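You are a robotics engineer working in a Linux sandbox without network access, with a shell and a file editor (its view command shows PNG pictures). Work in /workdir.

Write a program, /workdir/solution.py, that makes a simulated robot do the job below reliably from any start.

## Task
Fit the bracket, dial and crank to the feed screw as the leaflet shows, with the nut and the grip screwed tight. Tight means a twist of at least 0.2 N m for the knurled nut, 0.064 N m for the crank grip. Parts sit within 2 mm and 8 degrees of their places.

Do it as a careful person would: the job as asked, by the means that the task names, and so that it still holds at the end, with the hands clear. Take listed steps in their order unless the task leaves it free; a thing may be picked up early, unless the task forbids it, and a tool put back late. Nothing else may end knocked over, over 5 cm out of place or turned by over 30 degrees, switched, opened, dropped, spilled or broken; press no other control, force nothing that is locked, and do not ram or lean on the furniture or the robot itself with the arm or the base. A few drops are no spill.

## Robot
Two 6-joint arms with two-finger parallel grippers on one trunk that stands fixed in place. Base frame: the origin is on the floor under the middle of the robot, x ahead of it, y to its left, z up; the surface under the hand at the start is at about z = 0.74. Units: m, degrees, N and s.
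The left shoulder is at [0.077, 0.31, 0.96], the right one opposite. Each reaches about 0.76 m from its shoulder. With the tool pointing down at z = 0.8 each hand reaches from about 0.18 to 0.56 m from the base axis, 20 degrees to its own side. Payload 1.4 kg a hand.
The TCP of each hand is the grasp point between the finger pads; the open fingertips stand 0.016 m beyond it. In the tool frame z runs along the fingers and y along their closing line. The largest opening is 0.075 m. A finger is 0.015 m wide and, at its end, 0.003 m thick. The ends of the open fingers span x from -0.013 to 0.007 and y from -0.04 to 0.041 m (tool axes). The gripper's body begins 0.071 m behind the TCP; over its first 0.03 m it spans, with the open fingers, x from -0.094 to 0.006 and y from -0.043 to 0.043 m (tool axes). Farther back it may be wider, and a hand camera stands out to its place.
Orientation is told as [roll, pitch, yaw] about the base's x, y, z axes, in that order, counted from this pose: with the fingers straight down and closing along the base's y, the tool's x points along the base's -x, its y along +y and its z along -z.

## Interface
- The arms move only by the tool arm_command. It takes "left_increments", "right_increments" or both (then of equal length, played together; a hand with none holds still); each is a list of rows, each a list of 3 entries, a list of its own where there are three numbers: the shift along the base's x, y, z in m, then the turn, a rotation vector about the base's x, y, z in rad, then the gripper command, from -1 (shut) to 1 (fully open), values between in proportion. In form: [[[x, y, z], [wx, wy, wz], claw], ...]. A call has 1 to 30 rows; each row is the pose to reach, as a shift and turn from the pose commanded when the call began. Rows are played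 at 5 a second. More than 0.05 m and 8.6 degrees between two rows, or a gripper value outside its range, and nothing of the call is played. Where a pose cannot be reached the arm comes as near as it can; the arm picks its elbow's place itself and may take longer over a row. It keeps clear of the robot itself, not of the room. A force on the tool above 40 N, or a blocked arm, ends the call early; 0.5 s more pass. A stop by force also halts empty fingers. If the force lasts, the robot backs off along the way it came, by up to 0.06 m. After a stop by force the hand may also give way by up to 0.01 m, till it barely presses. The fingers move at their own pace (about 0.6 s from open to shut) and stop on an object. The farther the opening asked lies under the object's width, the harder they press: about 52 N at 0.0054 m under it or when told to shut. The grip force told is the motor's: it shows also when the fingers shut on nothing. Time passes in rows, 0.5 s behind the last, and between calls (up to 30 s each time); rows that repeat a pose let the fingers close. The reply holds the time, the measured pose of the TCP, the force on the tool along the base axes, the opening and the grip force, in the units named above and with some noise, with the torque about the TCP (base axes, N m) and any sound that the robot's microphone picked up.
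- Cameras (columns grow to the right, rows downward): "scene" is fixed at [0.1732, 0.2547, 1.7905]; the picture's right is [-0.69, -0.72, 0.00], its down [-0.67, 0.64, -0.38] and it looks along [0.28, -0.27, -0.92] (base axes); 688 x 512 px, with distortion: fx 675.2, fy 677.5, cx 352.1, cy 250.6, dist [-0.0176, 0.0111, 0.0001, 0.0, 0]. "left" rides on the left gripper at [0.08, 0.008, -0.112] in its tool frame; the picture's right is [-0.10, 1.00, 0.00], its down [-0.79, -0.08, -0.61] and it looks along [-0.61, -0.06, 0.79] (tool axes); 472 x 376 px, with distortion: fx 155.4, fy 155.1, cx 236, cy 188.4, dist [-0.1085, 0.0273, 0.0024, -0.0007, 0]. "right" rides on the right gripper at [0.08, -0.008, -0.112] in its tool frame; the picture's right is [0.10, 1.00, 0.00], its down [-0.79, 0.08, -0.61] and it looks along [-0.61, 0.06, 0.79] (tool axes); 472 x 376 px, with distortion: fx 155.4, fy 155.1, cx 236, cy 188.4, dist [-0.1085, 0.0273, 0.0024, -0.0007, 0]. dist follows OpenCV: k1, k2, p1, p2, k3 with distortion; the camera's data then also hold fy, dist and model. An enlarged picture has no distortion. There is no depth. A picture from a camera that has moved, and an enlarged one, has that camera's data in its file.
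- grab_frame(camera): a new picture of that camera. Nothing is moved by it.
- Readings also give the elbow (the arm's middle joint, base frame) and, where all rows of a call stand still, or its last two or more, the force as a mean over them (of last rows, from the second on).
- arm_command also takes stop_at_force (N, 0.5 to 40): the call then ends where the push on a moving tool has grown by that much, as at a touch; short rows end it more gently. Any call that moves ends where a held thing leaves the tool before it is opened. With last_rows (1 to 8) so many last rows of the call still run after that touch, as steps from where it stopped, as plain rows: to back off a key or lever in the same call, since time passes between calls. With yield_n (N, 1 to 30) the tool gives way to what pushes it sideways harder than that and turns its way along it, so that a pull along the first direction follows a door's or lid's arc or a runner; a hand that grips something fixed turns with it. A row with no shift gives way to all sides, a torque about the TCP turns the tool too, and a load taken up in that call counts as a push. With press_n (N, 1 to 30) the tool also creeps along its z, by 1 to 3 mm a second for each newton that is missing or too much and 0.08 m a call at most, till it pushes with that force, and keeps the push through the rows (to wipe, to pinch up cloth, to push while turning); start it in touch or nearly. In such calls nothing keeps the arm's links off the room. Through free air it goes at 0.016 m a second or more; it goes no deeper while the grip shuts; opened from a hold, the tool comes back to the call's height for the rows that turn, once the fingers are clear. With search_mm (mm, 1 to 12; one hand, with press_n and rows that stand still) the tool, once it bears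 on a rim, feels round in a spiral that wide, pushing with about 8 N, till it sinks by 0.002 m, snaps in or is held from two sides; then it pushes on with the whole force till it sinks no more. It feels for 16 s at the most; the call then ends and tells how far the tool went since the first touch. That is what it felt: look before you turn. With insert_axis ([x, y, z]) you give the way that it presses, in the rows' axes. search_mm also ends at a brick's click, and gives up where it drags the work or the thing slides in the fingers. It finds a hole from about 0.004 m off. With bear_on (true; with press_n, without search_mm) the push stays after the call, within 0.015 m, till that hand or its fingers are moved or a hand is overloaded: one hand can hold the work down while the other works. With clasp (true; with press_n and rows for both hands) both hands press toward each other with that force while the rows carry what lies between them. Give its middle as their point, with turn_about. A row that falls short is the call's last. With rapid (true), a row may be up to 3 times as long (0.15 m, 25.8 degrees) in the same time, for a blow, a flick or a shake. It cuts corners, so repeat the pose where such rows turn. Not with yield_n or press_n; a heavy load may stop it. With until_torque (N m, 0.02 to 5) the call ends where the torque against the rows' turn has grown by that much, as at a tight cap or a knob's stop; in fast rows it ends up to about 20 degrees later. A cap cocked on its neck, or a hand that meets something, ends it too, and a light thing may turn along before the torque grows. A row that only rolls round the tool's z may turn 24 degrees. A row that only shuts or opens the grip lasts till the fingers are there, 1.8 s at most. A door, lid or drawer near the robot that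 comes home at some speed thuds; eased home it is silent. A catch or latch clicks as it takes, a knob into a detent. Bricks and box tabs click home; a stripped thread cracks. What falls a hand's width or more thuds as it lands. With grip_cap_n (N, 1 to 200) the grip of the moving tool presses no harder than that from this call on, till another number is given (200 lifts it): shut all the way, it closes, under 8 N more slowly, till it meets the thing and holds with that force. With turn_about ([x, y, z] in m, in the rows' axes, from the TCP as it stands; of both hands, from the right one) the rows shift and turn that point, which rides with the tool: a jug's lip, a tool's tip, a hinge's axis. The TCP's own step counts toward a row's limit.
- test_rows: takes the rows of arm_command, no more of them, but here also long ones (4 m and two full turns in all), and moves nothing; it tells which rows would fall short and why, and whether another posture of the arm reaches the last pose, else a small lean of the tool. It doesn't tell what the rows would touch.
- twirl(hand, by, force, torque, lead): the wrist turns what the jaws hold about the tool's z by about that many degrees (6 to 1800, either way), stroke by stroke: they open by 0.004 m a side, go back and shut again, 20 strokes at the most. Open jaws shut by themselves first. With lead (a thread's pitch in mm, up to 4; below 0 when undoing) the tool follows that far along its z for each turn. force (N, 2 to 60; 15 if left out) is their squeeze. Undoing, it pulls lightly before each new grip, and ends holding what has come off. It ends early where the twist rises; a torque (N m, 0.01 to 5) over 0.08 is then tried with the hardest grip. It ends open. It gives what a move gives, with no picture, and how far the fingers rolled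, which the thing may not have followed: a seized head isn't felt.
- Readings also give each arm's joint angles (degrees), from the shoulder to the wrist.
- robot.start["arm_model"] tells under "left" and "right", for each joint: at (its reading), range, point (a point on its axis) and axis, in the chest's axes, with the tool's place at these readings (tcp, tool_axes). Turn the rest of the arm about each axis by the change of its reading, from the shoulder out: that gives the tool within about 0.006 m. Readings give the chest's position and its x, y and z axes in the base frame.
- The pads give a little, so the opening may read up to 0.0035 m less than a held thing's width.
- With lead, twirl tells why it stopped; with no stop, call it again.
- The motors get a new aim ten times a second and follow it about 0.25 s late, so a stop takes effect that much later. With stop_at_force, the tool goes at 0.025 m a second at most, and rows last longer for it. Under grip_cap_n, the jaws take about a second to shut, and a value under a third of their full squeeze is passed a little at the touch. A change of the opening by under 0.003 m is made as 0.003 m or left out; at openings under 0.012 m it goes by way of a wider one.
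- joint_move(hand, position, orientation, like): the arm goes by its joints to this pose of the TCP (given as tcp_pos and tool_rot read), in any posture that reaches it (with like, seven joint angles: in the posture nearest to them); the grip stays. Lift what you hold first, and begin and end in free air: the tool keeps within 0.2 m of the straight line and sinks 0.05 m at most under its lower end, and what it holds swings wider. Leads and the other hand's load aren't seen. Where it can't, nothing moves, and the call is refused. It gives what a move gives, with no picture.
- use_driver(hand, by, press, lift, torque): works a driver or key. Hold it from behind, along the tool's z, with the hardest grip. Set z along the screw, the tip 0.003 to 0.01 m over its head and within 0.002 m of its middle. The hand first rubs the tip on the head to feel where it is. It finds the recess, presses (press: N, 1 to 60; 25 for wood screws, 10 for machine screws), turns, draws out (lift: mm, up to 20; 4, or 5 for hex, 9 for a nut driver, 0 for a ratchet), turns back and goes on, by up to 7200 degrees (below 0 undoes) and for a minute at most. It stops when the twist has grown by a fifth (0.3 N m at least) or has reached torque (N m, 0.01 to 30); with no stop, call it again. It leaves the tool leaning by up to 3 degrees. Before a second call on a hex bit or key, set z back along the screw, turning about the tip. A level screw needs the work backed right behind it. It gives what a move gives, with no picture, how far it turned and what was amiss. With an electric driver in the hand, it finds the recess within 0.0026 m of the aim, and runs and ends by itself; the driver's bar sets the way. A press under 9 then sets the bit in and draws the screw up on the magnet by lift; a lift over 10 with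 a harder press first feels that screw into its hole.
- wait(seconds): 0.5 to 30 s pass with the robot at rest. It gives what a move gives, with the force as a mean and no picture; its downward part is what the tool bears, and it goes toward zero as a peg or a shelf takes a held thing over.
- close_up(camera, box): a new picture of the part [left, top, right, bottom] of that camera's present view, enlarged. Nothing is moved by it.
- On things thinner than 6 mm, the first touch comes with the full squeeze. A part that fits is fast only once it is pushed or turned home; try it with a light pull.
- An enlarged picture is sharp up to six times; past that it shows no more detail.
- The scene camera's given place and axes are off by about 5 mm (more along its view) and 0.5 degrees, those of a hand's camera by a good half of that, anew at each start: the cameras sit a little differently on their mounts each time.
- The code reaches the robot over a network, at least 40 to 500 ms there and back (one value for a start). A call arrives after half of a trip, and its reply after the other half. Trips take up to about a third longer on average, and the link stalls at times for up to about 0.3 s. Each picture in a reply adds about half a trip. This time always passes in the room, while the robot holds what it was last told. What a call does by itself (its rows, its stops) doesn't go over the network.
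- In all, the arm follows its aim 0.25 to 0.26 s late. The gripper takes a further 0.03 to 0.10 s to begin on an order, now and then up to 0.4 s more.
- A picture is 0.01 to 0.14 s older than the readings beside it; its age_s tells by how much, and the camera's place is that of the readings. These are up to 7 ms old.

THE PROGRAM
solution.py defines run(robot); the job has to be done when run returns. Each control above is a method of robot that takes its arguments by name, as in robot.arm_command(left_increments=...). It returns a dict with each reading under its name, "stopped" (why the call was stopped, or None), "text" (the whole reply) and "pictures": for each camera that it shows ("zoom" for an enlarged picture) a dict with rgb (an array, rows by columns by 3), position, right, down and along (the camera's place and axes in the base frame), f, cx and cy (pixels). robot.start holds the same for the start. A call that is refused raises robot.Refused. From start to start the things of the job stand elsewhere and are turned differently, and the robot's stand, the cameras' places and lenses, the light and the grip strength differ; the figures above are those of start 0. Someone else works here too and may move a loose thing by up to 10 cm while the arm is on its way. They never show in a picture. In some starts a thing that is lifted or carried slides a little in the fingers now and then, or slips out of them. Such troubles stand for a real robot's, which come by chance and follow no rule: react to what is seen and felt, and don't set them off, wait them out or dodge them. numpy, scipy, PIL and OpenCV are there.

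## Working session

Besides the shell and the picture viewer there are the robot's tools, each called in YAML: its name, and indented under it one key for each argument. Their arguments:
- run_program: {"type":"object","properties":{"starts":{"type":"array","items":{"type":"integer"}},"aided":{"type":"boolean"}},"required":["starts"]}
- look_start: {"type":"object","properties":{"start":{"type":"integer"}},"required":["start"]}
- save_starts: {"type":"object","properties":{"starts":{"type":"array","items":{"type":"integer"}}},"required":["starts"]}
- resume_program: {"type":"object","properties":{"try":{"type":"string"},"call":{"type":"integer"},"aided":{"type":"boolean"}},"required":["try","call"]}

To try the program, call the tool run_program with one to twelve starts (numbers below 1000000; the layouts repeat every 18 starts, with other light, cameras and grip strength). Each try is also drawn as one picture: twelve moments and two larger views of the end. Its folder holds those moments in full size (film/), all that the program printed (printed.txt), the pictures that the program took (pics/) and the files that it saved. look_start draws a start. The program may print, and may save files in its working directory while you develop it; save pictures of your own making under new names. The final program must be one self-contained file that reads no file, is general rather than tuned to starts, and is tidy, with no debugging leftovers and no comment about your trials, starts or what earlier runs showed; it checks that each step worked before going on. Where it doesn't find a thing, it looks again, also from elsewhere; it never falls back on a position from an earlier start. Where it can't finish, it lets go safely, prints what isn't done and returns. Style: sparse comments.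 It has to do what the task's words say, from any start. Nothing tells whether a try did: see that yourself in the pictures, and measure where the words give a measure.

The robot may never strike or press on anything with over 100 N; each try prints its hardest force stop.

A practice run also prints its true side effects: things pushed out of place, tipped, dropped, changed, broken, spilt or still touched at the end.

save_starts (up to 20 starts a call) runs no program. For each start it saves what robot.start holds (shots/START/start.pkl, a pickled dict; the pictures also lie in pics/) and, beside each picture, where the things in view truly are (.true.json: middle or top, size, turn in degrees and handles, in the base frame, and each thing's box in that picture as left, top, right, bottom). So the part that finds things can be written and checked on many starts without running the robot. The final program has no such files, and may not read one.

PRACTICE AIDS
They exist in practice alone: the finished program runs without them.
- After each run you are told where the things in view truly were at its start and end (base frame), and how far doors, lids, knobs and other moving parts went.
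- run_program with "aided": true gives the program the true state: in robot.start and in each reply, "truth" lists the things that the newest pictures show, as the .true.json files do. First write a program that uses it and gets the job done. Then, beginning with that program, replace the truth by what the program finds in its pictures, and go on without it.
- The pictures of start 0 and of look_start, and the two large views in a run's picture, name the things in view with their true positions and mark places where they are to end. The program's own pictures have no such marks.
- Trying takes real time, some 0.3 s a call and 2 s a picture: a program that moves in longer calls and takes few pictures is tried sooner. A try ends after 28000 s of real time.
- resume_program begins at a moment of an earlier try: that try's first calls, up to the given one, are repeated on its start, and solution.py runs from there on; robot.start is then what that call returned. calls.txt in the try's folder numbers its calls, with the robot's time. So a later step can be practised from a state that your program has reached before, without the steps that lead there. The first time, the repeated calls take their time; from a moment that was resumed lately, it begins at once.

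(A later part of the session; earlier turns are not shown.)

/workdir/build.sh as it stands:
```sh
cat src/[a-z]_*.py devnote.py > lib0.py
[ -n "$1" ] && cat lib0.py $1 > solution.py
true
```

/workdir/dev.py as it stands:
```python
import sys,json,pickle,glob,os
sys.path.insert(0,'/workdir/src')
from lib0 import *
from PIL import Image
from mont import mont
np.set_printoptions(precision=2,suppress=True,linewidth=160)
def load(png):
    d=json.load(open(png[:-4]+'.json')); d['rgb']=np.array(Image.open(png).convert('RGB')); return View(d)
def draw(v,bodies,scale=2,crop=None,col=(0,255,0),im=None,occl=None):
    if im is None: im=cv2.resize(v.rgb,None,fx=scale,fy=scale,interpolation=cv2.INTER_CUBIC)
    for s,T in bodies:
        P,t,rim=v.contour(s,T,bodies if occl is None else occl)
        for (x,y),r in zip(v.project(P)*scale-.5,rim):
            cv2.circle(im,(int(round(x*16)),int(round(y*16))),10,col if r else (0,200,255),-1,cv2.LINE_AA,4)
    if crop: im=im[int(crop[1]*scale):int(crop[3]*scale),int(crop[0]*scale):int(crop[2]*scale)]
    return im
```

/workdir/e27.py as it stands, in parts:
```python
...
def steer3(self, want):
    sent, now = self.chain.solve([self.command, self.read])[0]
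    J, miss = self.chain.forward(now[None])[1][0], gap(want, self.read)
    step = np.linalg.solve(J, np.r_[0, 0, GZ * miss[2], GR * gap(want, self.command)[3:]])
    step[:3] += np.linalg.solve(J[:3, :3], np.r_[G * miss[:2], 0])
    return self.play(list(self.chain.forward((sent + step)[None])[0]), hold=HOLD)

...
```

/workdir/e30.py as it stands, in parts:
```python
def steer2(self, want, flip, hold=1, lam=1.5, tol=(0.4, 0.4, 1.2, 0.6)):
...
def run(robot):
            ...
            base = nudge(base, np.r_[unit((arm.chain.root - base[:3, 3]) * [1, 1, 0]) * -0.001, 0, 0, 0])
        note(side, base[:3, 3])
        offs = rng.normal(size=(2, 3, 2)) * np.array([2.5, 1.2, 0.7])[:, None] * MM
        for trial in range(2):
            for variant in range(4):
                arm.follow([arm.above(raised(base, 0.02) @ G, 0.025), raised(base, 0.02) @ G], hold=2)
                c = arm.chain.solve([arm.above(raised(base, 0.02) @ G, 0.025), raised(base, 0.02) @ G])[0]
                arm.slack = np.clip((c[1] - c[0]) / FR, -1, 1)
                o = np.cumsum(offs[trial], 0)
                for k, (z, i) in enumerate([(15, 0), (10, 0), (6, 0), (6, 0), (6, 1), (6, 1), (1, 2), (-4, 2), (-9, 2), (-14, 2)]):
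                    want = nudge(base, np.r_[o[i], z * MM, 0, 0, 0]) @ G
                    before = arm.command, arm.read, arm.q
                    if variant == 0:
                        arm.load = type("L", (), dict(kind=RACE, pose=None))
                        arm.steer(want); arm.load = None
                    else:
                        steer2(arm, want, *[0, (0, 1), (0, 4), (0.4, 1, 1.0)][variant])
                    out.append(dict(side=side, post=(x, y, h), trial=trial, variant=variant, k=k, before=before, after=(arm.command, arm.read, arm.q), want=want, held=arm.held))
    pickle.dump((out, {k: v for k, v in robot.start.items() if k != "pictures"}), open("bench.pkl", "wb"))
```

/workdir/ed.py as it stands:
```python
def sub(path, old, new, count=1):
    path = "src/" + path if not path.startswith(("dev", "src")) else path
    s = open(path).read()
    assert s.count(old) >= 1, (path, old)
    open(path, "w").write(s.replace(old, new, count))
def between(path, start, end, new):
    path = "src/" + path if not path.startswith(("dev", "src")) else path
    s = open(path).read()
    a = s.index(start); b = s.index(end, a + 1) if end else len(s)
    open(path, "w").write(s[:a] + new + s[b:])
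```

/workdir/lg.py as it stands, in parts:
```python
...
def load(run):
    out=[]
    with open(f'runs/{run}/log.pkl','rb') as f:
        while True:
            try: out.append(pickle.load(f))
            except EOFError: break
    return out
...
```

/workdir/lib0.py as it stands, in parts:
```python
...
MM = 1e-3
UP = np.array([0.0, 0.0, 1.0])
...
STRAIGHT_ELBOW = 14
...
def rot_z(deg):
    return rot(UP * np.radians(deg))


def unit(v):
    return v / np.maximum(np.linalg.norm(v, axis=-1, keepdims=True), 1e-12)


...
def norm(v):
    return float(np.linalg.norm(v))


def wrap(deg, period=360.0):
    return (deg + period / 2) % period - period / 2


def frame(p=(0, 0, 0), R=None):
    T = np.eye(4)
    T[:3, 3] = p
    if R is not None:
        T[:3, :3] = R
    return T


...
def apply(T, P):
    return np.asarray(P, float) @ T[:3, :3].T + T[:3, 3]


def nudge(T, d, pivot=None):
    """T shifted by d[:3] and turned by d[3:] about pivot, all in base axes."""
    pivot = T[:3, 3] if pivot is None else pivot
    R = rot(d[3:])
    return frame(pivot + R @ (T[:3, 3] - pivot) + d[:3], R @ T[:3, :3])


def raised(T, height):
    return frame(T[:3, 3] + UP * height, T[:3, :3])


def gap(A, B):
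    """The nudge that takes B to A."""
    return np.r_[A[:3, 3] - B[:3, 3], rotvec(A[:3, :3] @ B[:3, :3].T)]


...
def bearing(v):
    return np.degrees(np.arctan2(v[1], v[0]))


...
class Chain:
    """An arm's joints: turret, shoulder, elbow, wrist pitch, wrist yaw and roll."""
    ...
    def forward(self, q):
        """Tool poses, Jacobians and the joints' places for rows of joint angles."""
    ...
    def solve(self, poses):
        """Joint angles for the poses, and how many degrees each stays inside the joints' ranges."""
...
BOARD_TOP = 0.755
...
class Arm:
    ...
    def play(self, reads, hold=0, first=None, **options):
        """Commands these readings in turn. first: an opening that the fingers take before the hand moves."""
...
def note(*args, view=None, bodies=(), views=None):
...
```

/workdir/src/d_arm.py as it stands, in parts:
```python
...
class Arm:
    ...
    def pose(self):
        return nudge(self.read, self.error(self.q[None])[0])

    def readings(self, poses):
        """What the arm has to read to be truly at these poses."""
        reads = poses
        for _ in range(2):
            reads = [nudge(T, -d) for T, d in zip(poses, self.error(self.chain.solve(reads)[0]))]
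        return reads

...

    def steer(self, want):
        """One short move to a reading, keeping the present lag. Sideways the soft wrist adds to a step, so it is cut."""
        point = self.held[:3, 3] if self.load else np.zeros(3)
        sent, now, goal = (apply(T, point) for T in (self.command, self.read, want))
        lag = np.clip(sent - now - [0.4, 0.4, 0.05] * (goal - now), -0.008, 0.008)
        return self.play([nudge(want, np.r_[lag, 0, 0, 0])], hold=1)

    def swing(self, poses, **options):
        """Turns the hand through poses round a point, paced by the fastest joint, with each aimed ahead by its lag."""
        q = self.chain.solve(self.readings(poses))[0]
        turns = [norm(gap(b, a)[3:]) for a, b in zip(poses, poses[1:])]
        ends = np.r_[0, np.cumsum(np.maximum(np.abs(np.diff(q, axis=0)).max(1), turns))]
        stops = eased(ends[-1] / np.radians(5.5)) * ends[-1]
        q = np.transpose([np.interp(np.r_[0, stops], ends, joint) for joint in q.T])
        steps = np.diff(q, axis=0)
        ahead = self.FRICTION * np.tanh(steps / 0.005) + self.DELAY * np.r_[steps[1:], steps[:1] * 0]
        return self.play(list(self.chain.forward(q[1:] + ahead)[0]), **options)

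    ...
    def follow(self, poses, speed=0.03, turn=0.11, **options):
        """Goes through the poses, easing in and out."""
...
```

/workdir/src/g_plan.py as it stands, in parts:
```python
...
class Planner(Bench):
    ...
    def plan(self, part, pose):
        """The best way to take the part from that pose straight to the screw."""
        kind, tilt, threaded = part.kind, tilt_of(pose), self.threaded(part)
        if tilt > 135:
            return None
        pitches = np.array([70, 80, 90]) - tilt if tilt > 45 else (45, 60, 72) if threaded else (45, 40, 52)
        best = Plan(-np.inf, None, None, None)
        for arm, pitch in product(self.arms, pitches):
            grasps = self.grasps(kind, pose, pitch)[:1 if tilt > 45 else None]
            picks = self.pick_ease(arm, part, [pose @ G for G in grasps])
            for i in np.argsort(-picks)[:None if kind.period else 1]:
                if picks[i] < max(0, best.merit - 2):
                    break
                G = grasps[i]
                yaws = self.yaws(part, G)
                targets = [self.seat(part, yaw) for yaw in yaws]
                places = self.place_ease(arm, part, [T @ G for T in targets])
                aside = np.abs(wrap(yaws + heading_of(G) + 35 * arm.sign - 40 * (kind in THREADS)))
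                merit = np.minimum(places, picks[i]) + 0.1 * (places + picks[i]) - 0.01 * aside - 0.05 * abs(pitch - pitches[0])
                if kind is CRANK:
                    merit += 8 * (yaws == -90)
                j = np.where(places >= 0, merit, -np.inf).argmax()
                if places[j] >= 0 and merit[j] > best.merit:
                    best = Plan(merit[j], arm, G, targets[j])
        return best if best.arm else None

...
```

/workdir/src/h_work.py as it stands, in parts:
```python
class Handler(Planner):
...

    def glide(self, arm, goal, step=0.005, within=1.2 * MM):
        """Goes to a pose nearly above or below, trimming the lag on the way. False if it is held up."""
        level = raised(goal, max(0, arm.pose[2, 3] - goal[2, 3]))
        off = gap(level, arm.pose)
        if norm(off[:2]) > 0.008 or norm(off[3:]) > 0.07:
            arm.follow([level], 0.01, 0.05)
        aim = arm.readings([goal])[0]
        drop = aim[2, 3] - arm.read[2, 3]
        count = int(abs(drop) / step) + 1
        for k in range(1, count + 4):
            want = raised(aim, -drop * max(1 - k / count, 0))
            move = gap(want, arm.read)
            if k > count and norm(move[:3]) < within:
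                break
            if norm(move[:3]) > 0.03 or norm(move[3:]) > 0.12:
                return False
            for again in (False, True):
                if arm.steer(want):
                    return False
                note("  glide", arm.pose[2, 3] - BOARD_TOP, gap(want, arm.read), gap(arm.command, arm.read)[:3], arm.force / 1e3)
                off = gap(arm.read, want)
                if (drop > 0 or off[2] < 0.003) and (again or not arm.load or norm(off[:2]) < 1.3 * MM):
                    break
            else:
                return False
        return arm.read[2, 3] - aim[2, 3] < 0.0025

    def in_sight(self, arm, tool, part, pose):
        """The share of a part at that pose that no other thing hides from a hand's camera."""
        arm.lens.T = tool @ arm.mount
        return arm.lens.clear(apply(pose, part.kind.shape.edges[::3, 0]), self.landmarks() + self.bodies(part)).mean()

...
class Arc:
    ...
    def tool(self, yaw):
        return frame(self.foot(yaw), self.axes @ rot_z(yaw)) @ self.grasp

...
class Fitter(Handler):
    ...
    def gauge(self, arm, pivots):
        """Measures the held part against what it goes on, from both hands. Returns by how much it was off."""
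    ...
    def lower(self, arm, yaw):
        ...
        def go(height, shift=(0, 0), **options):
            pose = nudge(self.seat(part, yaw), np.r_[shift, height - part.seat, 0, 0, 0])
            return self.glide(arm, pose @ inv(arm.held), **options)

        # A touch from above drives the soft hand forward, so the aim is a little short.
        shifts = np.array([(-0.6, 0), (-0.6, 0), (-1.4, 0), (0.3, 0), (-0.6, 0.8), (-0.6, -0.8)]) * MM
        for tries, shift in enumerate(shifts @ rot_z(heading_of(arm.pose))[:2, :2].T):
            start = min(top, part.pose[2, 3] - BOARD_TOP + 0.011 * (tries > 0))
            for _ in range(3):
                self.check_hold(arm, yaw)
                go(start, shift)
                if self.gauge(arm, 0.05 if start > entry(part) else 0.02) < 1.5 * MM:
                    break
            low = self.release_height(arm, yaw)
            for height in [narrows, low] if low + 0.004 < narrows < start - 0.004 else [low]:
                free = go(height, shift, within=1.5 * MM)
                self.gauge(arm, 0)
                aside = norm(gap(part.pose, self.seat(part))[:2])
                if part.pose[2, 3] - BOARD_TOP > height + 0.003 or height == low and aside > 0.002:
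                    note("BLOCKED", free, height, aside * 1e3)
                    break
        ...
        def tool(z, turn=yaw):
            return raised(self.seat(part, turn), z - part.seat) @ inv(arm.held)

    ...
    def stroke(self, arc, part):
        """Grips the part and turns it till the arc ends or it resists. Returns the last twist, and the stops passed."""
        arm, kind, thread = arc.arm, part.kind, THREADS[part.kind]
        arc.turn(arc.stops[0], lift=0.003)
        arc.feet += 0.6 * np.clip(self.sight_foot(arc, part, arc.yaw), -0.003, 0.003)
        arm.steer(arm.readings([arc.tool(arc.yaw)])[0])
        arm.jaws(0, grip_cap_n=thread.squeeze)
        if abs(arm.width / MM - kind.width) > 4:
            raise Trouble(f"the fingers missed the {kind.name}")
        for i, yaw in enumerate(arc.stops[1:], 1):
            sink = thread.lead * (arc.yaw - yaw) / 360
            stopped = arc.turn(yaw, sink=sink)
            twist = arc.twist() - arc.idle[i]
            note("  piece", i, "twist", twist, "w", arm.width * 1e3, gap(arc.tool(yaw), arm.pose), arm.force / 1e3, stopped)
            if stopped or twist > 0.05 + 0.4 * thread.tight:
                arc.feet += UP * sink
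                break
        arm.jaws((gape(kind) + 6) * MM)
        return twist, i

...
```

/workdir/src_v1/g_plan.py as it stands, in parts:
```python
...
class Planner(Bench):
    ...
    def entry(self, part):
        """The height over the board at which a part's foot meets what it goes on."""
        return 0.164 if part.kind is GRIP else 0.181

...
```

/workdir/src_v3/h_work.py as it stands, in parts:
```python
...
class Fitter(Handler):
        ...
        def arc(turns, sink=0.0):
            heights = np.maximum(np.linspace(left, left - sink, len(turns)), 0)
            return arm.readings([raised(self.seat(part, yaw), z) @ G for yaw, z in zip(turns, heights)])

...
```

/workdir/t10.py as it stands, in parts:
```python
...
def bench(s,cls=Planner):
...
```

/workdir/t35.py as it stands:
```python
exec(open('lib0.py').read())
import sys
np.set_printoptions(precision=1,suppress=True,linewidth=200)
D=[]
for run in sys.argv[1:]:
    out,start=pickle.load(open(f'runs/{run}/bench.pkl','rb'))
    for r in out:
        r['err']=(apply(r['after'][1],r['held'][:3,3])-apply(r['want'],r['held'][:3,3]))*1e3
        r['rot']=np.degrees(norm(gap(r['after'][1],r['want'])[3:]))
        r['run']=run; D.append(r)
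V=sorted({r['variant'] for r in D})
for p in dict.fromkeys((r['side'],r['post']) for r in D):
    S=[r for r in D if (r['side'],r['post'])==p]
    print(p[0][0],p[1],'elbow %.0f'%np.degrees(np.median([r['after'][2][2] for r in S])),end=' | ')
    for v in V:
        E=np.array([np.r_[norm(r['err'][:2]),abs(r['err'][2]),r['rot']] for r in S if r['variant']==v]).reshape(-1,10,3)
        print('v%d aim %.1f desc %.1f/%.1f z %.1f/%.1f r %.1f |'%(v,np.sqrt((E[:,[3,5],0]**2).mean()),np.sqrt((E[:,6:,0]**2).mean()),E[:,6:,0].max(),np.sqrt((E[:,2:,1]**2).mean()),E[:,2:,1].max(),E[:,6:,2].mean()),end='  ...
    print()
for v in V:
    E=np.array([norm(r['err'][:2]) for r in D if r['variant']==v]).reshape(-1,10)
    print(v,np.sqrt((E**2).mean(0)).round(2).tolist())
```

run_program:
  starts: [118,113]

```text
start 118: the program ran to its end; ended at 697 s after 531 calls; force stops 0; side effects: none; picture: runs/046_start118/film.png
truly, at the start (base frame, m): thrust race middle [0.465, 0.025, 0.766], turned -90.0 degrees; thrust race middle [0.465, 0.085, 0.766], turned -90.0 degrees; screw bracket middle [0.395, -0.065, 0.761], turned 95.0 degrees; dial hub middle [0.599, 0.207, 0.768], turned -16.0 degrees; graduated dial middle [0.503, 0.201, 0.764], turned 172.0 degrees; fibre washer middle [0.465, -0.195, 0.764], turned -90.0 degrees; crank arm middle [0.58, -0.249, 0.768], turned -90.0 degrees; black washer middle [0.465, -0.26, 0.764], turned -90.0 degrees; knurled nut middle [0.528, -0.477, 0.747], turned 59.0 degrees; crank grip middle [0.58, -0.355, 0.788], turned -90.0 degrees; feed screw middle [0.58, -0.085, 0.845], turned -90.0 degrees; feed screw board middle [0.545, -0.085, 0.758], turned -90.0 degrees
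truly, at the end (base frame, m): thrust race middle [0.465, 0.025, 0.766], turned -90.0 degrees; thrust race middle [0.465, 0.085, 0.766], turned -90.0 degrees; screw bracket middle [0.395, -0.065, 0.761], turned 95.0 degrees; dial hub middle [0.599, 0.207, 0.768], turned -16.0 degrees; graduated dial middle [0.503, 0.201, 0.764], turned 172.0 degrees; fibre washer middle [0.465, -0.195, 0.764], turned -90.0 degrees; crank arm middle [0.58, -0.249, 0.768], turned -90.0 degrees; black washer middle [0.465, -0.26, 0.764], turned -90.0 degrees; knurled nut middle [0.528, -0.477, 0.747], turned 59.0 degrees; crank grip middle [0.58, -0.355, 0.788], turned -90.0 degrees; feed screw middle [0.58, -0.085, 0.845], turned -90.0 degrees; feed screw board middle [0.545, -0.085, 0.758], turned -90.0 degrees; leaflet middle [0.851, -0.06, 0.873], turned -80.0 degrees

start 113: the program ran to its end; ended at 693 s after 531 calls; force stops 0; side effects: none; picture: runs/046_start113/film.png
truly, at the start (base frame, m): thrust race middle [0.465, 0.125, 0.766], turned -90.0 degrees; thrust race middle [0.465, 0.185, 0.766], turned -90.0 degrees; screw bracket middle [0.439, 0.032, 0.765], turned 53.0 degrees; dial hub middle [0.626, 0.231, 0.768], turned -4.0 degrees; graduated dial middle [0.472, 0.302, 0.764], turned 38.0 degrees; fibre washer middle [0.465, -0.095, 0.764], turned -90.0 degrees; crank arm middle [0.58, -0.148, 0.768], turned -90.0 degrees; black washer middle [0.465, -0.16, 0.764], turned -90.0 degrees; knurled nut middle [0.434, -0.309, 0.763], turned 101.0 degrees; crank grip middle [0.58, -0.255, 0.788], turned -90.0 degrees
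truly, at the end (base frame, m): thrust race middle [0.465, 0.125, 0.766], turned -90.0 degrees; thrust race middle [0.465, 0.185, 0.766], turned -90.0 degrees; screw bracket middle [0.439, 0.032, 0.765], turned 53.0 degrees; dial hub middle [0.626, 0.231, 0.768], turned -4.0 degrees; graduated dial middle [0.472, 0.302, 0.764], turned 38.0 degrees; fibre washer middle [0.465, -0.095, 0.764], turned -90.0 degrees; crank arm middle [0.58, -0.148, 0.768], turned -90.0 degrees; black washer middle [0.465, -0.16, 0.764], turned -90.0 degrees; knurled nut middle [0.434, -0.309, 0.763], turned 101.0 degrees; crank grip middle [0.58, -0.255, 0.788], turned -90.0 degrees; feed screw middle [0.58, 0.015, 0.845], turned -90.0 degrees; feed screw board middle [0.545, 0.015, 0.758], turned -90.0 degrees; leaflet middle [0.815, -0.097, 0.873], turned -89.0 degrees
```

```bash
cd /workdir; grep -c SHORT runs/046*/notes.txt; python3 t35.py 046_start118 046_start113
```

```text
runs/046_start113/notes.txt:2
runs/046_start118/notes.txt:3
r (0.46, 0.06, 90) elbow 29 | v0 aim 2.9 desc 1.9/3.6 z 4.7/6.9 r 1.0 | v1 aim 1.8 desc 3.0/6.0 z 3.3/8.2 r 2.2 | v2 aim 1.9 desc 1.8/3.2 z 3.0/6.9 r 1.7 | v3 aim 2.3 desc 2.7/5.1 z 3.8/8.8 r 2.0 | 
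r (0.52, -0.06, 80) elbow 41 | v0 aim 0.9 desc 0.8/1.2 z 1.0/2.4 r 0.4 | v1 aim 1.8 desc 1.4/4.2 z 2.4/7.2 r 1.5 | v2 aim 1.6 desc 1.7/3.7 z 2.4/5.1 r 1.3 | v3 aim 1.9 desc 1.5/3.8 z 2.0/4.1 r 1.8 | 
r (0.56, -0.09, 65) elbow 48 | v0 aim 0.8 desc 0.6/1.0 z 1.5/3.4 r 0.4 | v1 aim 1.5 desc 1.4/3.4 z 1.9/4.4 r 1.0 | v2 aim 1.8 desc 1.2/2.4 z 2.0/6.0 r 1.0 | v3 aim 1.9 desc 1.1/2.6 z 2.4/6.4 r 1.5 | 
r (0.54, -0.09, 30) elbow 95 | v0 aim 0.6 desc 0.7/1.2 z 1.2/2.6 r 0.5 | v1 aim 0.8 desc 0.9/1.7 z 1.4/3.3 r 0.3 | v2 aim 0.6 desc 1.0/2.3 z 1.4/3.0 r 0.4 | v3 aim 0.9 desc 0.8/1.6 z 1.2/3.1 r 0.7 | 
l (0.54, 0.0, -70) elbow 31 | v0 aim 3.6 desc 3.0/4.9 z 6.5/8.4 r 1.0 | v1 aim 2.3 desc 2.0/4.1 z 3.9/7.3 r 1.6 | v2 aim 1.7 desc 1.7/3.5 z 2.5/6.0 r 1.8 | v3 aim 2.4 desc 2.8/5.2 z 4.6/10.5 r 1.9 | 
l (0.56, 0.0, -60) elbow 45 | v0 aim 2.9 desc 1.6/3.1 z 5.0/7.8 r 1.0 | v1 aim 1.9 desc 1.2/2.5 z 2.9/6.2 r 1.1 | v2 aim 1.3 desc 0.8/2.0 z 2.3/5.7 r 1.0 | v3 aim 2.5 desc 2.0/3.5 z 3.3/7.3 r 1.8 | 
0 [4.3, 2.41, 2.6, 2.18, 2.51, 2.4, 2.02, 1.81, 1.3, 1.38]
1 [1.69, 1.9, 1.46, 1.84, 2.06, 1.63, 2.21, 1.91, 1.31, 1.57]
2 [1.68, 2.21, 1.62, 1.45, 1.82, 1.59, 1.15, 1.69, 1.64, 1.11]
3 [2.31, 2.37, 2.52, 2.33, 1.81, 1.76, 1.74, 2.1, 2.02, 2.05]
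```

```bash
cd /workdir && cat > t36.py <<'EOF'
exec(open('lib0.py').read())
import sys
np.set_printoptions(precision=1,suppress=True,linewidth=200,sign=' ',floatmode='fixed')
out,start=pickle.load(open('runs/046_start118/bench.pkl','rb'))
ch={s:Chain(start,s) for s in ('left','right')}
for r in out:
    if r['post']==(0.56,0.0,-60) and r['trial']==0 and r['variant'] in (0,1,2):
        c=ch[r['side']]; c0,r0,q0=r['before']; c1,r1,q1=r['after']
        J=c.forward(q0[None])[1][0]
        dc=np.degrees(np.linalg.solve(J,gap(c1,c0))); lag=np.degrees(np.linalg.solve(J,gap(c1,r1)))
        e=(apply(r1,r['held'][:3,3])-apply(r['want'],r['held'][:3,3]))*1e3
        e=rot_z(-bearing(r1[:3,3]-c.root))@e
        print(r['variant'],r['k'],'dc',dc[:5],'dq',np.degrees(q1-q0)[:5],'lag',lag[:5],'e',e)
EOF
python3 t36.py
```

```text
0 0 dc [-0.3  1.5 -3.2  1.7 -0.2] dq [-0.2  1.3 -3.8  0.9  0.0] lag [-0.2  0.4 -0.8  0.6  0.3] e [ 2.7 -1.0  7.2]
0 1 dc [-0.1 -2.6  7.5 -4.8 -0.1] dq [-0.1 -1.3  5.8 -2.6  0.0] lag [-0.2 -0.4  0.0 -1.2  0.2] e [-3.1 -1.0 -6.1]
0 2 dc [-0.1  1.0 -2.3  1.3 -0.0] dq [-0.1  0.2 -1.7 -0.2  0.0] lag [-0.2  0.4 -0.7  0.4  0.2] e [ 2.3  0.3  7.0]
0 3 dc [ 0.0 -1.4  4.1 -2.7  0.0] dq [ 0.1 -0.6  3.6 -1.3  0.0] lag [-0.2 -0.2 -0.4 -1.0  0.2] e [-3.2 -0.6 -6.7]
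0 4 dc [ 0.1  1.2 -3.5  2.3  0.1] dq [ 0.0  0.8 -3.9  1.3  0.0] lag [-0.2  0.1  0.1  0.0  0.3] e [ 3.9  1.3  7.8]
0 5 dc [ 0.1 -1.9  5.2 -3.3  0.0] dq [ 0.1 -1.0  4.4 -1.7  0.0] lag [-0.2 -0.4 -0.0 -1.0  0.3] e [-2.6 -0.3 -7.6]
0 6 dc [ 0.0  0.9 -2.1  1.2  0.0] dq [ 0.0  0.2 -1.7 -0.2  0.0] lag [-0.1  0.3 -0.4  0.4  0.3] e [ 2.9  1.2  6.9]
0 7 dc [ 0.1 -1.8  5.8 -4.0  0.0] dq [ 0.0 -0.8  4.9 -2.4  0.0] lag [-0.1 -0.4 -0.1 -1.0  0.3] e [-2.8  0.0 -6.9]
0 8 dc [ 0.0  0.7 -1.7  0.9  0.0] dq [ 0.1  0.1 -1.1 -0.1  0.0] lag [-0.2  0.1 -0.6  0.0  0.3] e [ 0.9 -0.3  4.4]
0 9 dc [-0.0 -0.8  3.4 -2.6 -0.0] dq [-0.1 -0.1  2.7 -1.6  0.0] lag [-0.1 -0.5  0.2 -1.1  0.3] e [-1.6  0.1 -3.7]
1 0 dc [-0.1  0.0 -0.1 -1.0  0.3] dq [-0.1 -0.1 -0.4 -0.9  0.2] lag [-0.0 -0.0 -0.5 -0.7  0.6] e [ 0.2 -0.6  3.0]
1 1 dc [ 0.0  0.3  0.9 -0.5  0.1] dq [ 0.1 -0.4  2.1 -1.5  0.4] lag [-0.2  0.8 -1.9  0.5  0.2] e [ 0.4 -0.9  1.9]
1 2 dc [-0.2  0.2  0.8 -0.4 -0.3] dq [-0.1  0.0  1.2 -0.5  0.0] lag [-0.2  0.9 -2.3  0.4  0.0] e [-1.2  0.7 -1.1]
1 3 dc [ 0.0 -0.2  0.3 -0.5 -0.2] dq [ 0.0  0.0 -0.4 -0.2  0.0] lag [-0.2  0.7 -1.4  0.0 -0.2] e [ 0.8  0.7  2.1]
1 4 dc [ 0.2 -0.2  0.7 -0.2 -0.1] dq [ 0.1  0.1 -0.2 -0.1  0.0] lag [-0.1  0.4 -0.5 -0.1 -0.3] e [ 2.4  1.1  2.8]
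1 5 dc [ 0.0 -0.3  0.8 -0.1 -0.1] dq [ 0.1 -0.2  1.6  0.0  0.0] lag [-0.1  0.4 -1.6 -0.0 -0.4] e [-2.7 -0.1 -6.2]
1 6 dc [ 0.0 -0.2  0.3 -1.0 -0.1] dq [ 0.0  0.1 -0.7 -0.3  0.0] lag [-0.1  0.1 -0.3 -0.8 -0.5] e [ 0.4  0.7  3.4]
1 7 dc [ 0.1  0.1  1.3 -0.9 -0.1] dq [ 0.0 -0.3  3.0 -2.0 -0.4] lag [-0.1  0.7 -2.3  0.4 -0.2] e [-1.0 -0.9 -3.2]
1 8 dc [-0.0 -0.2  0.8 -0.9  0.2] dq [ 0.0  0.0 -0.5 -0.1  0.0] lag [-0.1  0.2 -0.6 -0.7  0.1] e [ 0.9 -0.7  4.5]
1 9 dc [-0.0  0.1  1.6 -1.1  0.2] dq [-0.1  0.1  1.8 -1.2  0.0] lag [-0.0  0.4 -0.9 -0.4  0.1] e [ 0.1  0.5  0.4]
2 0 dc [-0.2  0.1 -0.1 -1.0  0.1] dq [-0.3  0.1 -0.8 -0.5  0.0] lag [-0.1 -0.2  0.1 -1.1  0.2] e [ 0.4 -0.1  3.6]
2 1 dc [ 0.0  0.3  1.0 -0.5  0.0] dq [ 0.1  0.0  1.8 -1.1  0.1] lag [-0.2  0.3 -0.9 -0.5  0.3] e [-0.6 -1.2 -0.6]
2 2 dc [-0.1 -0.1  0.8 -0.7  0.1] dq [-0.1  0.0  0.1 -0.4  0.0] lag [-0.1 -0.0  0.1 -0.9  0.4] e [ 1.2  0.1  3.0]
2 3 dc [ 0.0 -0.3  0.9 -0.4  0.0] dq [ 0.0 -0.1  1.5 -0.6  0.0] lag [-0.1 -0.1 -0.6 -0.6  0.4] e [-0.6  0.2 -4.1]
2 4 dc [ 0.2 -0.6  0.4 -0.5  0.1] dq [ 0.3 -0.9  0.9 -0.7  0.0] lag [-0.1  0.2 -1.2 -0.3  0.5] e [-0.7 -0.1  0.1]
2 5 dc [-0.0 -0.1  0.3 -0.5  0.1] dq [ 0.0  0.0  0.1 -0.3  0.1] lag [-0.1  0.1 -0.9 -0.5  0.5] e [ 0.4 -0.1  0.6]
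2 6 dc [ 0.0  0.1  0.8 -0.6  0.0] dq [ 0.0  0.0  1.0 -1.0  0.1] lag [-0.2  0.2 -1.1 -0.0  0.5] e [ 1.0  0.1  1.3]
2 7 dc [-0.0  0.0  1.1 -0.6  0.0] dq [ 0.0  0.0  1.2 -0.6  0.0] lag [-0.2  0.3 -1.3  0.0  0.5] e [-0.2 -0.4  0.3]
2 8 dc [-0.0 -0.0  1.1 -0.9  0.0] dq [ 0.0 -0.1  1.3 -1.1  0.0] lag [-0.2  0.3 -1.5  0.0  0.4] e [-0.5 -0.2 -0.7]
2 9 dc [-0.0 -0.1  1.2 -1.1 -0.1] dq [ 0.0 -0.1  1.2 -1.0  0.0] lag [-0.2  0.3 -1.5  0.1  0.4] e [-0.0  0.5 -0.4]
```

```bash
cd /workdir && python3 - <<'EOF'
s=open('/workdir/e30.py').read()
a=s.index("FR = ")
s=s[:a]+'''def steer3(self, want, last, scale, hold=1):
    point = self.held[:3, 3]
    sent, now, goal, was = (apply(T, point) for T in (self.command, self.read, want, last))
    out = unit((now - self.chain.root) * [1, 1, 0])
    g = scale * np.clip((np.degrees(self.q[2]) - STRAIGHT_ELBOW) / 90, 0.15, 0.6)
    miss = goal - now
    radial = out * (miss @ out)
    side = (miss - radial) * [1, 1, 0]
    step = g * radial + 0.7 * side + UP * (goal[2] - was[2] + g * (was[2] - now[2]))
    self.play([nudge(want, np.r_[np.clip(sent + step - goal, -0.01, 0.01), 0, 0, 0])], hold=hold)

'''+s[a:]
s=s.replace("steer2(arm, want, *[0, (0, 1), (0, 4), (0.4, 1, 1.0)][variant])","steer3(arm, want, prev, *[0, (1, 1), (0.6, 1), (1, 3)][variant])")
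s=s.replace("                o = np.cumsum","                want = raised(base, 0.02) @ G\n                o = np.cumsum")
s=s.replace("                    want = nudge(base","                    prev, want = want, nudge(base")
open('/workdir/e30.py','w').write(s)
EOF
sh build.sh e30.py; cat t10.py | head -50
```

```text
from dev import *
from t8 import names
import time
SS={}
for ks,v in {(0,4):(.48,-.085),(1,):(.48,.115),(2,6,7,13):(.53,-.035),(3,11):(.53,-.085),(5,):(.58,.015),(8,17):(.48,.015),(9,):(.53,.115),(10,):(.58,-.085),(12,):(.48,-.035),(14,):(.48,.065),(15,):(.53,.015),(16,):(.53,.065)}.items():
    for k in ks: SS[k]=v
class Rb: pass
def bench(s,cls=Planner):
    rb=Rb();rb.start=pickle.load(open(f'shots/{s}/start.pkl','rb'));b=cls(rb);tr={}
    for f in glob.glob('shots/*/pics/*.true.json'):
        if int(f.split('/')[1])%18==s%18:
            for t in json.load(open(f))['things']: tr[t['name'],round(t['centre'][1],2)]=t
    tr=list(tr.values());
    b.base=frame([*SS[s%18],.755])
    hold={RACE:[(-.115,.11,.007),(-.115,.17,.007)],FIBRE:[(-.115,-.11,.007)],WASHER:[(-.115,-.175,.007)],CRANK:[(0,-.1485,.007)],GRIP:[(0,-.27,.004)]}
    for p in b.parts:
        if p.kind in hold: p.pose=b.base@frame(hold[p.kind].pop(0),rot_z(-90));continue
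        ts=[t for t in tr if names.get(t['name']) is p.kind]
        if not ts: print('no',p.kind.name);continue
        t=ts[0];R=rot([0,-np.radians(t['tilt']),0])@rot_z(t['yaw']);p.pose=frame(t['centre'],R)@frame([0,0,-p.kind.height/2e3])
    return b
def txt(pl,pose):
    hd=lambda T:np.degrees(np.arctan2(T[1,1],T[0,1]))-90
    return f"{pl.arm.side[0]}{pl.merit:.0f} p{np.degrees(np.arccos(-pl.grasp[2,2])):.0f} {wrap(hd(pose@pl.grasp)):.0f}>{wrap(hd(pl.target@pl.grasp)):.0f}"
if __name__=='__main__':
  for s in map(int,sys.argv[1:]) if sys.argv[1:] else range(18):
    b=bench(s);t0=time.time();out=[]
    for p in b.parts:
        if p.pose is None: continue
        if p.kind is NUT and s%18 in(1,10): p.pose=resting(NUT,np.r_[p.middle[:2],.74],0,180)
        pl=b.plan(p,p.pose);o=p.kind.name[:2].upper()+' '
        if not pl or pl.merit<1:
            f=b.plan_ferry(p)
            if f: o+='{'+txt(f,p.pose)+'}';p.pose=f.target;pl=b.plan(p,p.pose)
        if pl and p.kind is CRANK and abs(yaw_of(pl.target)+90)>5:
            o+='['+txt(pl,p.pose)+']';p.pose=raised(pl.target,.012);pl=b.plan(p,p.pose)
        if pl and p.kind in THREADS:
            sw=b.sweep(pl.arm,p,pl.grasp);a,G,ys=b.plan_strokes(p);o+=f'(first {wrap(yaw_of(pl.target)-sw[-1]-90)+90:.0f}; {a.side[0]}{tilt_of(G@frame(R=TOOL_DOWN)):.0f} {ys[0]:.0f}..{ys[-1]:.0f}) '
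        out.append(o+(txt(pl,p.pose) if pl else 'NONE'));p.pose=b.seat(p,-90);p.fitted=True
    print(s,'|'.join(out),f'{time.time()-t0:.0f}s',flush=True)
```

run_program:
  starts: [118,113]

```text
start 118: the program ran to its end; ended at 666 s after 531 calls; force stops 0; side effects: none; picture: runs/047_start118/film.png
truly, at the start (base frame, m): thrust race middle [0.465, 0.025, 0.766], turned -90.0 degrees; thrust race middle [0.465, 0.085, 0.766], turned -90.0 degrees; screw bracket middle [0.395, -0.065, 0.761], turned 95.0 degrees; dial hub middle [0.599, 0.207, 0.768], turned -16.0 degrees; graduated dial middle [0.503, 0.201, 0.764], turned 172.0 degrees; fibre washer middle [0.465, -0.195, 0.764], turned -90.0 degrees; crank arm middle [0.58, -0.249, 0.768], turned -90.0 degrees; black washer middle [0.465, -0.26, 0.764], turned -90.0 degrees; knurled nut middle [0.528, -0.477, 0.747], turned 59.0 degrees; crank grip middle [0.58, -0.355, 0.788], turned -90.0 degrees; feed screw middle [0.58, -0.085, 0.845], turned -90.0 degrees; feed screw board middle [0.545, -0.085, 0.758], turned -90.0 degrees
truly, at the end (base frame, m): thrust race middle [0.465, 0.025, 0.766], turned -90.0 degrees; thrust race middle [0.465, 0.085, 0.766], turned -90.0 degrees; screw bracket middle [0.395, -0.065, 0.761], turned 95.0 degrees; dial hub middle [0.599, 0.207, 0.768], turned -16.0 degrees; graduated dial middle [0.503, 0.201, 0.764], turned 172.0 degrees; fibre washer middle [0.465, -0.195, 0.764], turned -90.0 degrees; crank arm middle [0.58, -0.249, 0.768], turned -90.0 degrees; black washer middle [0.465, -0.26, 0.764], turned -90.0 degrees; knurled nut middle [0.528, -0.477, 0.747], turned 59.0 degrees; crank grip middle [0.58, -0.355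, 0.788], turned -90.0 degrees; feed screw middle [0.58, -0.085, 0.845], turned -90.0 degrees; feed screw board middle [0.545, -0.085, 0.758], turned -90.0 degrees; leaflet middle [0.851, -0.06, 0.873], turned -80.0 degrees

start 113: the program ran to its end; ended at 667 s after 531 calls; force stops 0; side effects: none; picture: runs/047_start113/film.png
truly, at the start (base frame, m): thrust race middle [0.465, 0.125, 0.766], turned -90.0 degrees; thrust race middle [0.465, 0.185, 0.766], turned -90.0 degrees; screw bracket middle [0.439, 0.032, 0.765], turned 53.0 degrees; dial hub middle [0.626, 0.231, 0.768], turned -4.0 degrees; graduated dial middle [0.472, 0.302, 0.764], turned 38.0 degrees; fibre washer middle [0.465, -0.095, 0.764], turned -90.0 degrees; crank arm middle [0.58, -0.148, 0.768], turned -90.0 degrees; black washer middle [0.465, -0.16, 0.764], turned -90.0 degrees; knurled nut middle [0.434, -0.309, 0.763], turned 101.0 degrees; crank grip middle [0.58, -0.255, 0.788], turned -90.0 degrees
truly, at the end (base frame, m): thrust race middle [0.465, 0.125, 0.766], turned -90.0 degrees; thrust race middle [0.465, 0.185, 0.766], turned -90.0 degrees; screw bracket middle [0.439, 0.032, 0.765], turned 53.0 degrees; dial hub middle [0.626, 0.231, 0.768], turned -4.0 degrees; graduated dial middle [0.472, 0.302, 0.764], turned 38.0 degrees; fibre washer middle [0.465, -0.095, 0.764], turned -90.0 degrees; crank arm middle [0.58, -0.148, 0.768], turned -90.0 degrees; black washer middle [0.465, -0.16, 0.764], turned -90.0 degrees; knurled nut middle [0.434, -0.309, 0.763], turned 101.0 degrees; crank grip middle [0.58, -0.255, 0.788], turned -90.0 degrees; feed screw middle [0.58, 0.015, 0.845], turned -90.0 degrees; feed screw board middle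 [0.545, 0.015, 0.758], turned -90.0 degrees; leaflet middle [0.815, -0.097, 0.873], turned -89.0 degrees
```

```bash
cd /workdir; grep -c SHORT runs/047*/notes.txt; python3 t35.py 047_start118 047_start113
```

```text
runs/047_start113/notes.txt:2
runs/047_start118/notes.txt:7
r (0.46, 0.06, 90) elbow 36 | v0 aim 2.9 desc 2.1/3.7 z 5.0/6.8 r 1.0 | v1 aim 3.3 desc 1.8/4.2 z 2.4/5.7 r 0.9 | v2 aim 3.1 desc 3.0/6.5 z 3.0/8.6 r 0.7 | v3 aim 2.2 desc 2.2/4.1 z 2.6/7.4 r 1.1 | 
r (0.52, -0.06, 80) elbow 44 | v0 aim 1.3 desc 1.0/2.2 z 1.0/2.4 r 0.4 | v1 aim 0.5 desc 0.8/1.3 z 0.6/1.3 r 0.4 | v2 aim 1.5 desc 0.8/1.6 z 1.2/3.3 r 0.4 | v3 aim 0.9 desc 0.8/2.0 z 0.6/1.1 r 0.4 | 
r (0.56, -0.09, 65) elbow 52 | v0 aim 0.8 desc 0.8/1.7 z 1.2/4.0 r 0.5 | v1 aim 1.1 desc 1.0/1.8 z 1.4/4.3 r 0.6 | v2 aim 2.3 desc 1.0/2.0 z 0.8/1.8 r 0.6 | v3 aim 1.0 desc 0.7/1.5 z 1.2/2.8 r 0.6 | 
r (0.54, -0.09, 30) elbow 96 | v0 aim 0.7 desc 0.8/1.7 z 1.2/2.7 r 0.8 | v1 aim 0.5 desc 0.9/1.7 z 0.8/2.1 r 0.9 | v2 aim 0.4 desc 0.7/1.1 z 1.1/2.6 r 0.9 | v3 aim 0.5 desc 0.8/1.4 z 0.9/2.8 r 0.8 | 
l (0.54, 0.0, -70) elbow 37 | v0 aim 2.9 desc 3.0/4.8 z 6.2/8.0 r 1.6 | v1 aim 1.8 desc 1.6/2.6 z 2.4/6.2 r 0.7 | v2 aim 2.7 desc 3.4/6.3 z 2.9/6.9 r 1.8 | v3 aim 1.2 desc 1.5/2.7 z 2.8/5.9 r 0.6 | 
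l (0.56, 0.0, -60) elbow 47 | v0 aim 1.9 desc 1.0/2.6 z 2.3/5.8 r 0.8 | v1 aim 0.9 desc 0.7/1.2 z 0.9/2.9 r 0.8 | v2 aim 0.7 desc 0.8/1.7 z 1.3/3.6 r 0.8 | v3 aim 1.1 desc 0.7/1.2 z 1.0/2.3 r 0.7 | 
0 [4.94, 2.09, 2.68, 1.83, 2.58, 2.07, 2.22, 1.56, 1.48, 1.22]
1 [5.17, 3.12, 2.58, 2.02, 1.42, 1.28, 1.67, 1.2, 0.94, 0.9]
2 [4.39, 3.64, 3.22, 2.48, 1.81, 1.5, 2.49, 1.91, 1.74, 1.58]
3 [3.96, 3.23, 2.41, 1.51, 1.13, 0.94, 1.68, 1.32, 1.1, 0.74]
```

```bash
cd /workdir && python3 - <<'EOF'
exec(open('/workdir/ed.py').read())
between('src/d_arm.py', '    def steer(self, want):', '    def swing(', '''    def steer(self, want, rise=0.0):
        """One short move to a reading, by `rise` and by a share of the miss, keeping the present lag.

        While the shoulder and wrist stick, the elbow moves alone and overshoots: the more, the straighter it is."""
        point = self.held[:3, 3] if self.load else np.zeros(3)
        sent, now, goal = (apply(T, point) for T in (self.command, self.read, want))
        gain = np.clip((np.degrees(self.q[2]) - STRAIGHT_ELBOW) / 90, 0.15, 0.6)
        miss, side = goal - now - UP * rise, unit(np.cross(UP, now - self.chain.root))
        step = UP * rise + gain * miss + (0.7 - gain) * side * (miss @ side)
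        lag = np.clip(sent + step - goal, -0.009, 0.009)
        return self.play([nudge(want, np.r_[lag, 0, 0, 0])], hold=1 if gain > 0.45 else 3)

''')
between('src/h_work.py', '    def glide(', '    def in_sight(', '''    def glide(self, arm, goal, step=0.005, within=1.2 * MM, clear=False):
        """Goes to a pose nearly above or below, trimming the lag on the way. False if it is held up.

        clear: the way is known to be free."""
        level = raised(goal, max(0, arm.pose[2, 3] - goal[2, 3]))
        off = gap(level, arm.pose)
        if norm(off[:2]) > 0.008 or norm(off[3:]) > 0.07:
            arm.follow([level], 0.01, 0.05)
        aim = arm.readings([goal])[0]
        drop = aim[2, 3] - arm.read[2, 3]
        count = int(abs(drop) / step) + 1
        for k in range(1, count + (7 if clear else 4)):
            want = raised(aim, -drop * max(1 - k / count, 0))
            move = gap(want, arm.read)
            if k > count and norm(move[:3] * [1, 1, 0.4 if clear else 0.8]) < within:
                break
            if norm(move[:3]) > 0.03 or norm(move[3:]) > 0.12:
                return False
            for again in (False, True):
                if arm.steer(want, 0 if again or k > count else drop / count):
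                    return False
                note("  glide", arm.pose[2, 3] - BOARD_TOP, gap(want, arm.read), gap(arm.command, arm.read)[:3], arm.force / 1e3, round(np.degrees(arm.q[2])))
                off = gap(arm.read, want)
                if clear or (drop > 0 or off[2] < 0.003) and (again or not arm.load or norm(off[:2]) < 1.3 * MM):
                    break
            else:
                return False
        return arm.read[2, 3] - aim[2, 3] < 0.0025

''')
sub('src/h_work.py', """                go(start, shift)
                if self.gauge(arm, 0.05 if start > entry(part) else 0.02) < 1.5 * MM:
""", """                go(start, shift, within=MM, clear=start > entry(part) + 0.004)
                if self.gauge(arm, 0.05 if start > entry(part) else 0.02) < 1.5 * MM:
""")
sub('src/h_work.py', "arm.steer(arm.readings([arc.tool(arc.yaw)])[0])", "arm.steer(arm.readings([arc.tool(arc.yaw)])[0], -0.003)")
sub('src/g_plan.py', "merit += 8 * (yaws == -90)", "merit += 4 * (yaws == -90)")
s=open('t10.py').read()
s=s.replace('''>{wrap(hd(pl.target@pl.grasp)):.0f}"''','''>{wrap(hd(pl.target@pl.grasp)):.0f} e{np.degrees(pl.arm.chain.solve([frame([*pl.target[:2,3],min(.942,pose[2,3]+.006) if pose[2,3]>.85 else .942],pl.target[:3,:3])@pl.grasp])[0][0,2]):.0f}/{np.degrees(pl.arm.chain.solve([pose@pl.grasp])[0][0,2]):.0f}"''')
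open('t10.py','w').write(s)
EOF
sh build.sh e0.py; (python3 t10.py 0 1 2 3 5 8 > /tmp/a.txt & python3 t10.py 9 10 12 14 15 16 17 > /tmp/b.txt; wait); cat /tmp/a.txt /tmp/b.txt | sed 's/ p45//g; s/(first[^)]*) //g'
```

```text
0 TH l12 -40>-40 e71/137|BR r12 49>-0 e96/109|TH r12 50>30 e103/115|HU r12 62>30 e101/68|DI l10 -15>-40 e71/116|FI r12 20>30 e104/158|CR r13 90>90 e72/88|BL l12 -60>-40 e72/61|NU r10 19>70 e89/109|GR r12 -10>70 e86/132 3s
1 TH r12 60>30 e59/75|BR l12 -6>-40 e103/123|TH l12 p40 0>-40 e97/157|HU l12 19>-40 e103/130|DI l10 21>-40 e104/149|FI l12 -40>-40 e105/133|CR [r10 90>30 e70/91]r12 30>90 e45/74|BL l12 -50>-40 e105/120|NU {r8 p132 70>-50 e85/158}r10 p70 130>70 e95/108|GR r12 20>70 e60/127 3s
2 TH l12 -30>-40 e68/134|BR l11 -68>-10 e59/136|TH r12 50>30 e83/93|HU l12 -11>-40 e65/127|DI l10 -2>-40 e68/126|FI l12 -50>-40 e69/90|CR [r9 90>30 e91/72]r14 30>90 e48/94|BL r11 10>30 e83/147|NU r10 7>70 e66/106|GR r12 0>70 e65/120 3s
3 TH r12 40>30 e90/118|BR l10 p52 35>-70 e54/81|TH r12 50>30 e90/105|HU r12 p52 54>30 e98/62|DI l10 -3>-40 e52/109|FI r12 20>30 e90/146|CR r10 90>90 e46/67|BL r12 10>30 e90/150|NU r10 -5>70 e71/90|GR r12 -10>70 e68/119 3s
5 TH l12 -20>-40 e59/129|BR l11 -57>-20 e58/119|TH l12 -20>-40 e59/134|HU l12 -4>-40 e56/89|DI l9 -42>-40 e59/125|FI l12 -40>-40 e60/91|CR [r6 p52 90>30 e79/46]r14 p72 30>90 e51/108|BL l12 -50>-40 e60/73|NU r10 p52 1>60 e57/152|GR r12 0>50 e50/104 3s
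8 TH l12 -30>-40 e93/151|BR r12 45>60 e81/59|TH l12 -20>-40 e93/157|HU l12 6>-40 e91/132|DI l10 7>-40 e92/155|FI l12 -50>-40 e93/113|CR r13 90>90 e64/94|BL l12 -60>-40 e93/96|NU l10 -62>0 e83/78|GR r12 10>70 e79/132 3s
9 TH l12 -10>-40 e91/148|BR l12 -6>-20 e92/100|TH l12 0>-40 e91/150|HU l12 21>-40 e89/141|DI l10 12>-40 e91/114|FI l12 -40>-40 e92/123|CR [r9 90>30 e53/71]r12 p60 30>90 e46/86|BL l11 -50>-40 e92/111|NU r10 p52 23>60 e54/126|GR r12 20>40 e50/113 3s
10 TH r12 40>30 e73/107|BR r5 p40 61>60 e43/150|TH r12 40>30 e73/94|HU l5 p52 -6>-40 e44/105|DI r10 p52 42>30 e86/56|FI r12 10>30 e74/134|CR [r2 p40 90>30 e73/35]r8 p72 30>90 e38/120|BL r11 10>30 e74/137|NU {r9 p132 10>-90 e53/109}r10 p70 90>70 e85/104|GR r12 -10>60 e55/104 3s
12 TH r12 50>30 e96/117|BR l11 13>-80 e65/94|TH l12 -30>-40 e83/152|HU l12 0>-40 e81/152|DI r10 60>30 e96/77|FI r12 30>30 e97/153|CR r13 90>90 e70/92|BL l12 -60>-40 e84/81|NU l9 -53>0 e69/146|GR r12 0>70 e84/133 3s
14 TH l12 -20>-40 e100/156|BR l12 4>-40 e98/112|TH r12 60>30 e75/71|HU l12 6>-40 e98/143|DI l10 0>-40 e99/160|FI r12 40>30 e76/140|CR r13 90>90 e55/93|BL r12 30>30 e76/149|NU r10 27>70 e68/138|GR r12 10>70 e71/130 3s
15 TH r12 50>30 e73/96|BR r12 39>40 e71/69|TH l12 -20>-40 e78/146|HU l12 5>-40 e76/110|DI l10 2>-40 e78/140|FI r12 30>30 e73/137|CR [r9 90>30 e82/74]r15 p60 30>90 e63/107|BL r12 20>30 e74/144|NU r10 2>70 e58/122|GR r12 10>70 e59/119 3s
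16 TH l12 -20>-40 e86/145|BR r12 68>40 e58/101|TH l12 -10>-40 e86/149|HU l12 4>-40 e84/108|DI l10 14>-40 e86/148|FI l12 -40>-40 e86/114|CR [r9 90>30 e70/74]r15 p60 30>90 e57/98|BL l12 -50>-40 e87/99|NU r10 22>50 e57/81|GR r12 10>60 e58/117 3s
17 TH l12 -30>-40 e93/151|BR l11 -77>10 e75/153|TH l12 -20>-40 e93/157|HU l12 7>-40 e91/149|DI l10 -1>-40 e92/129|FI l12 -50>-40 e93/113|CR r13 90>90 e64/94|BL l12 -60>-40 e93/96|NU r10 8>70 e77/103|GR r12 10>70 e79/132 3s
```

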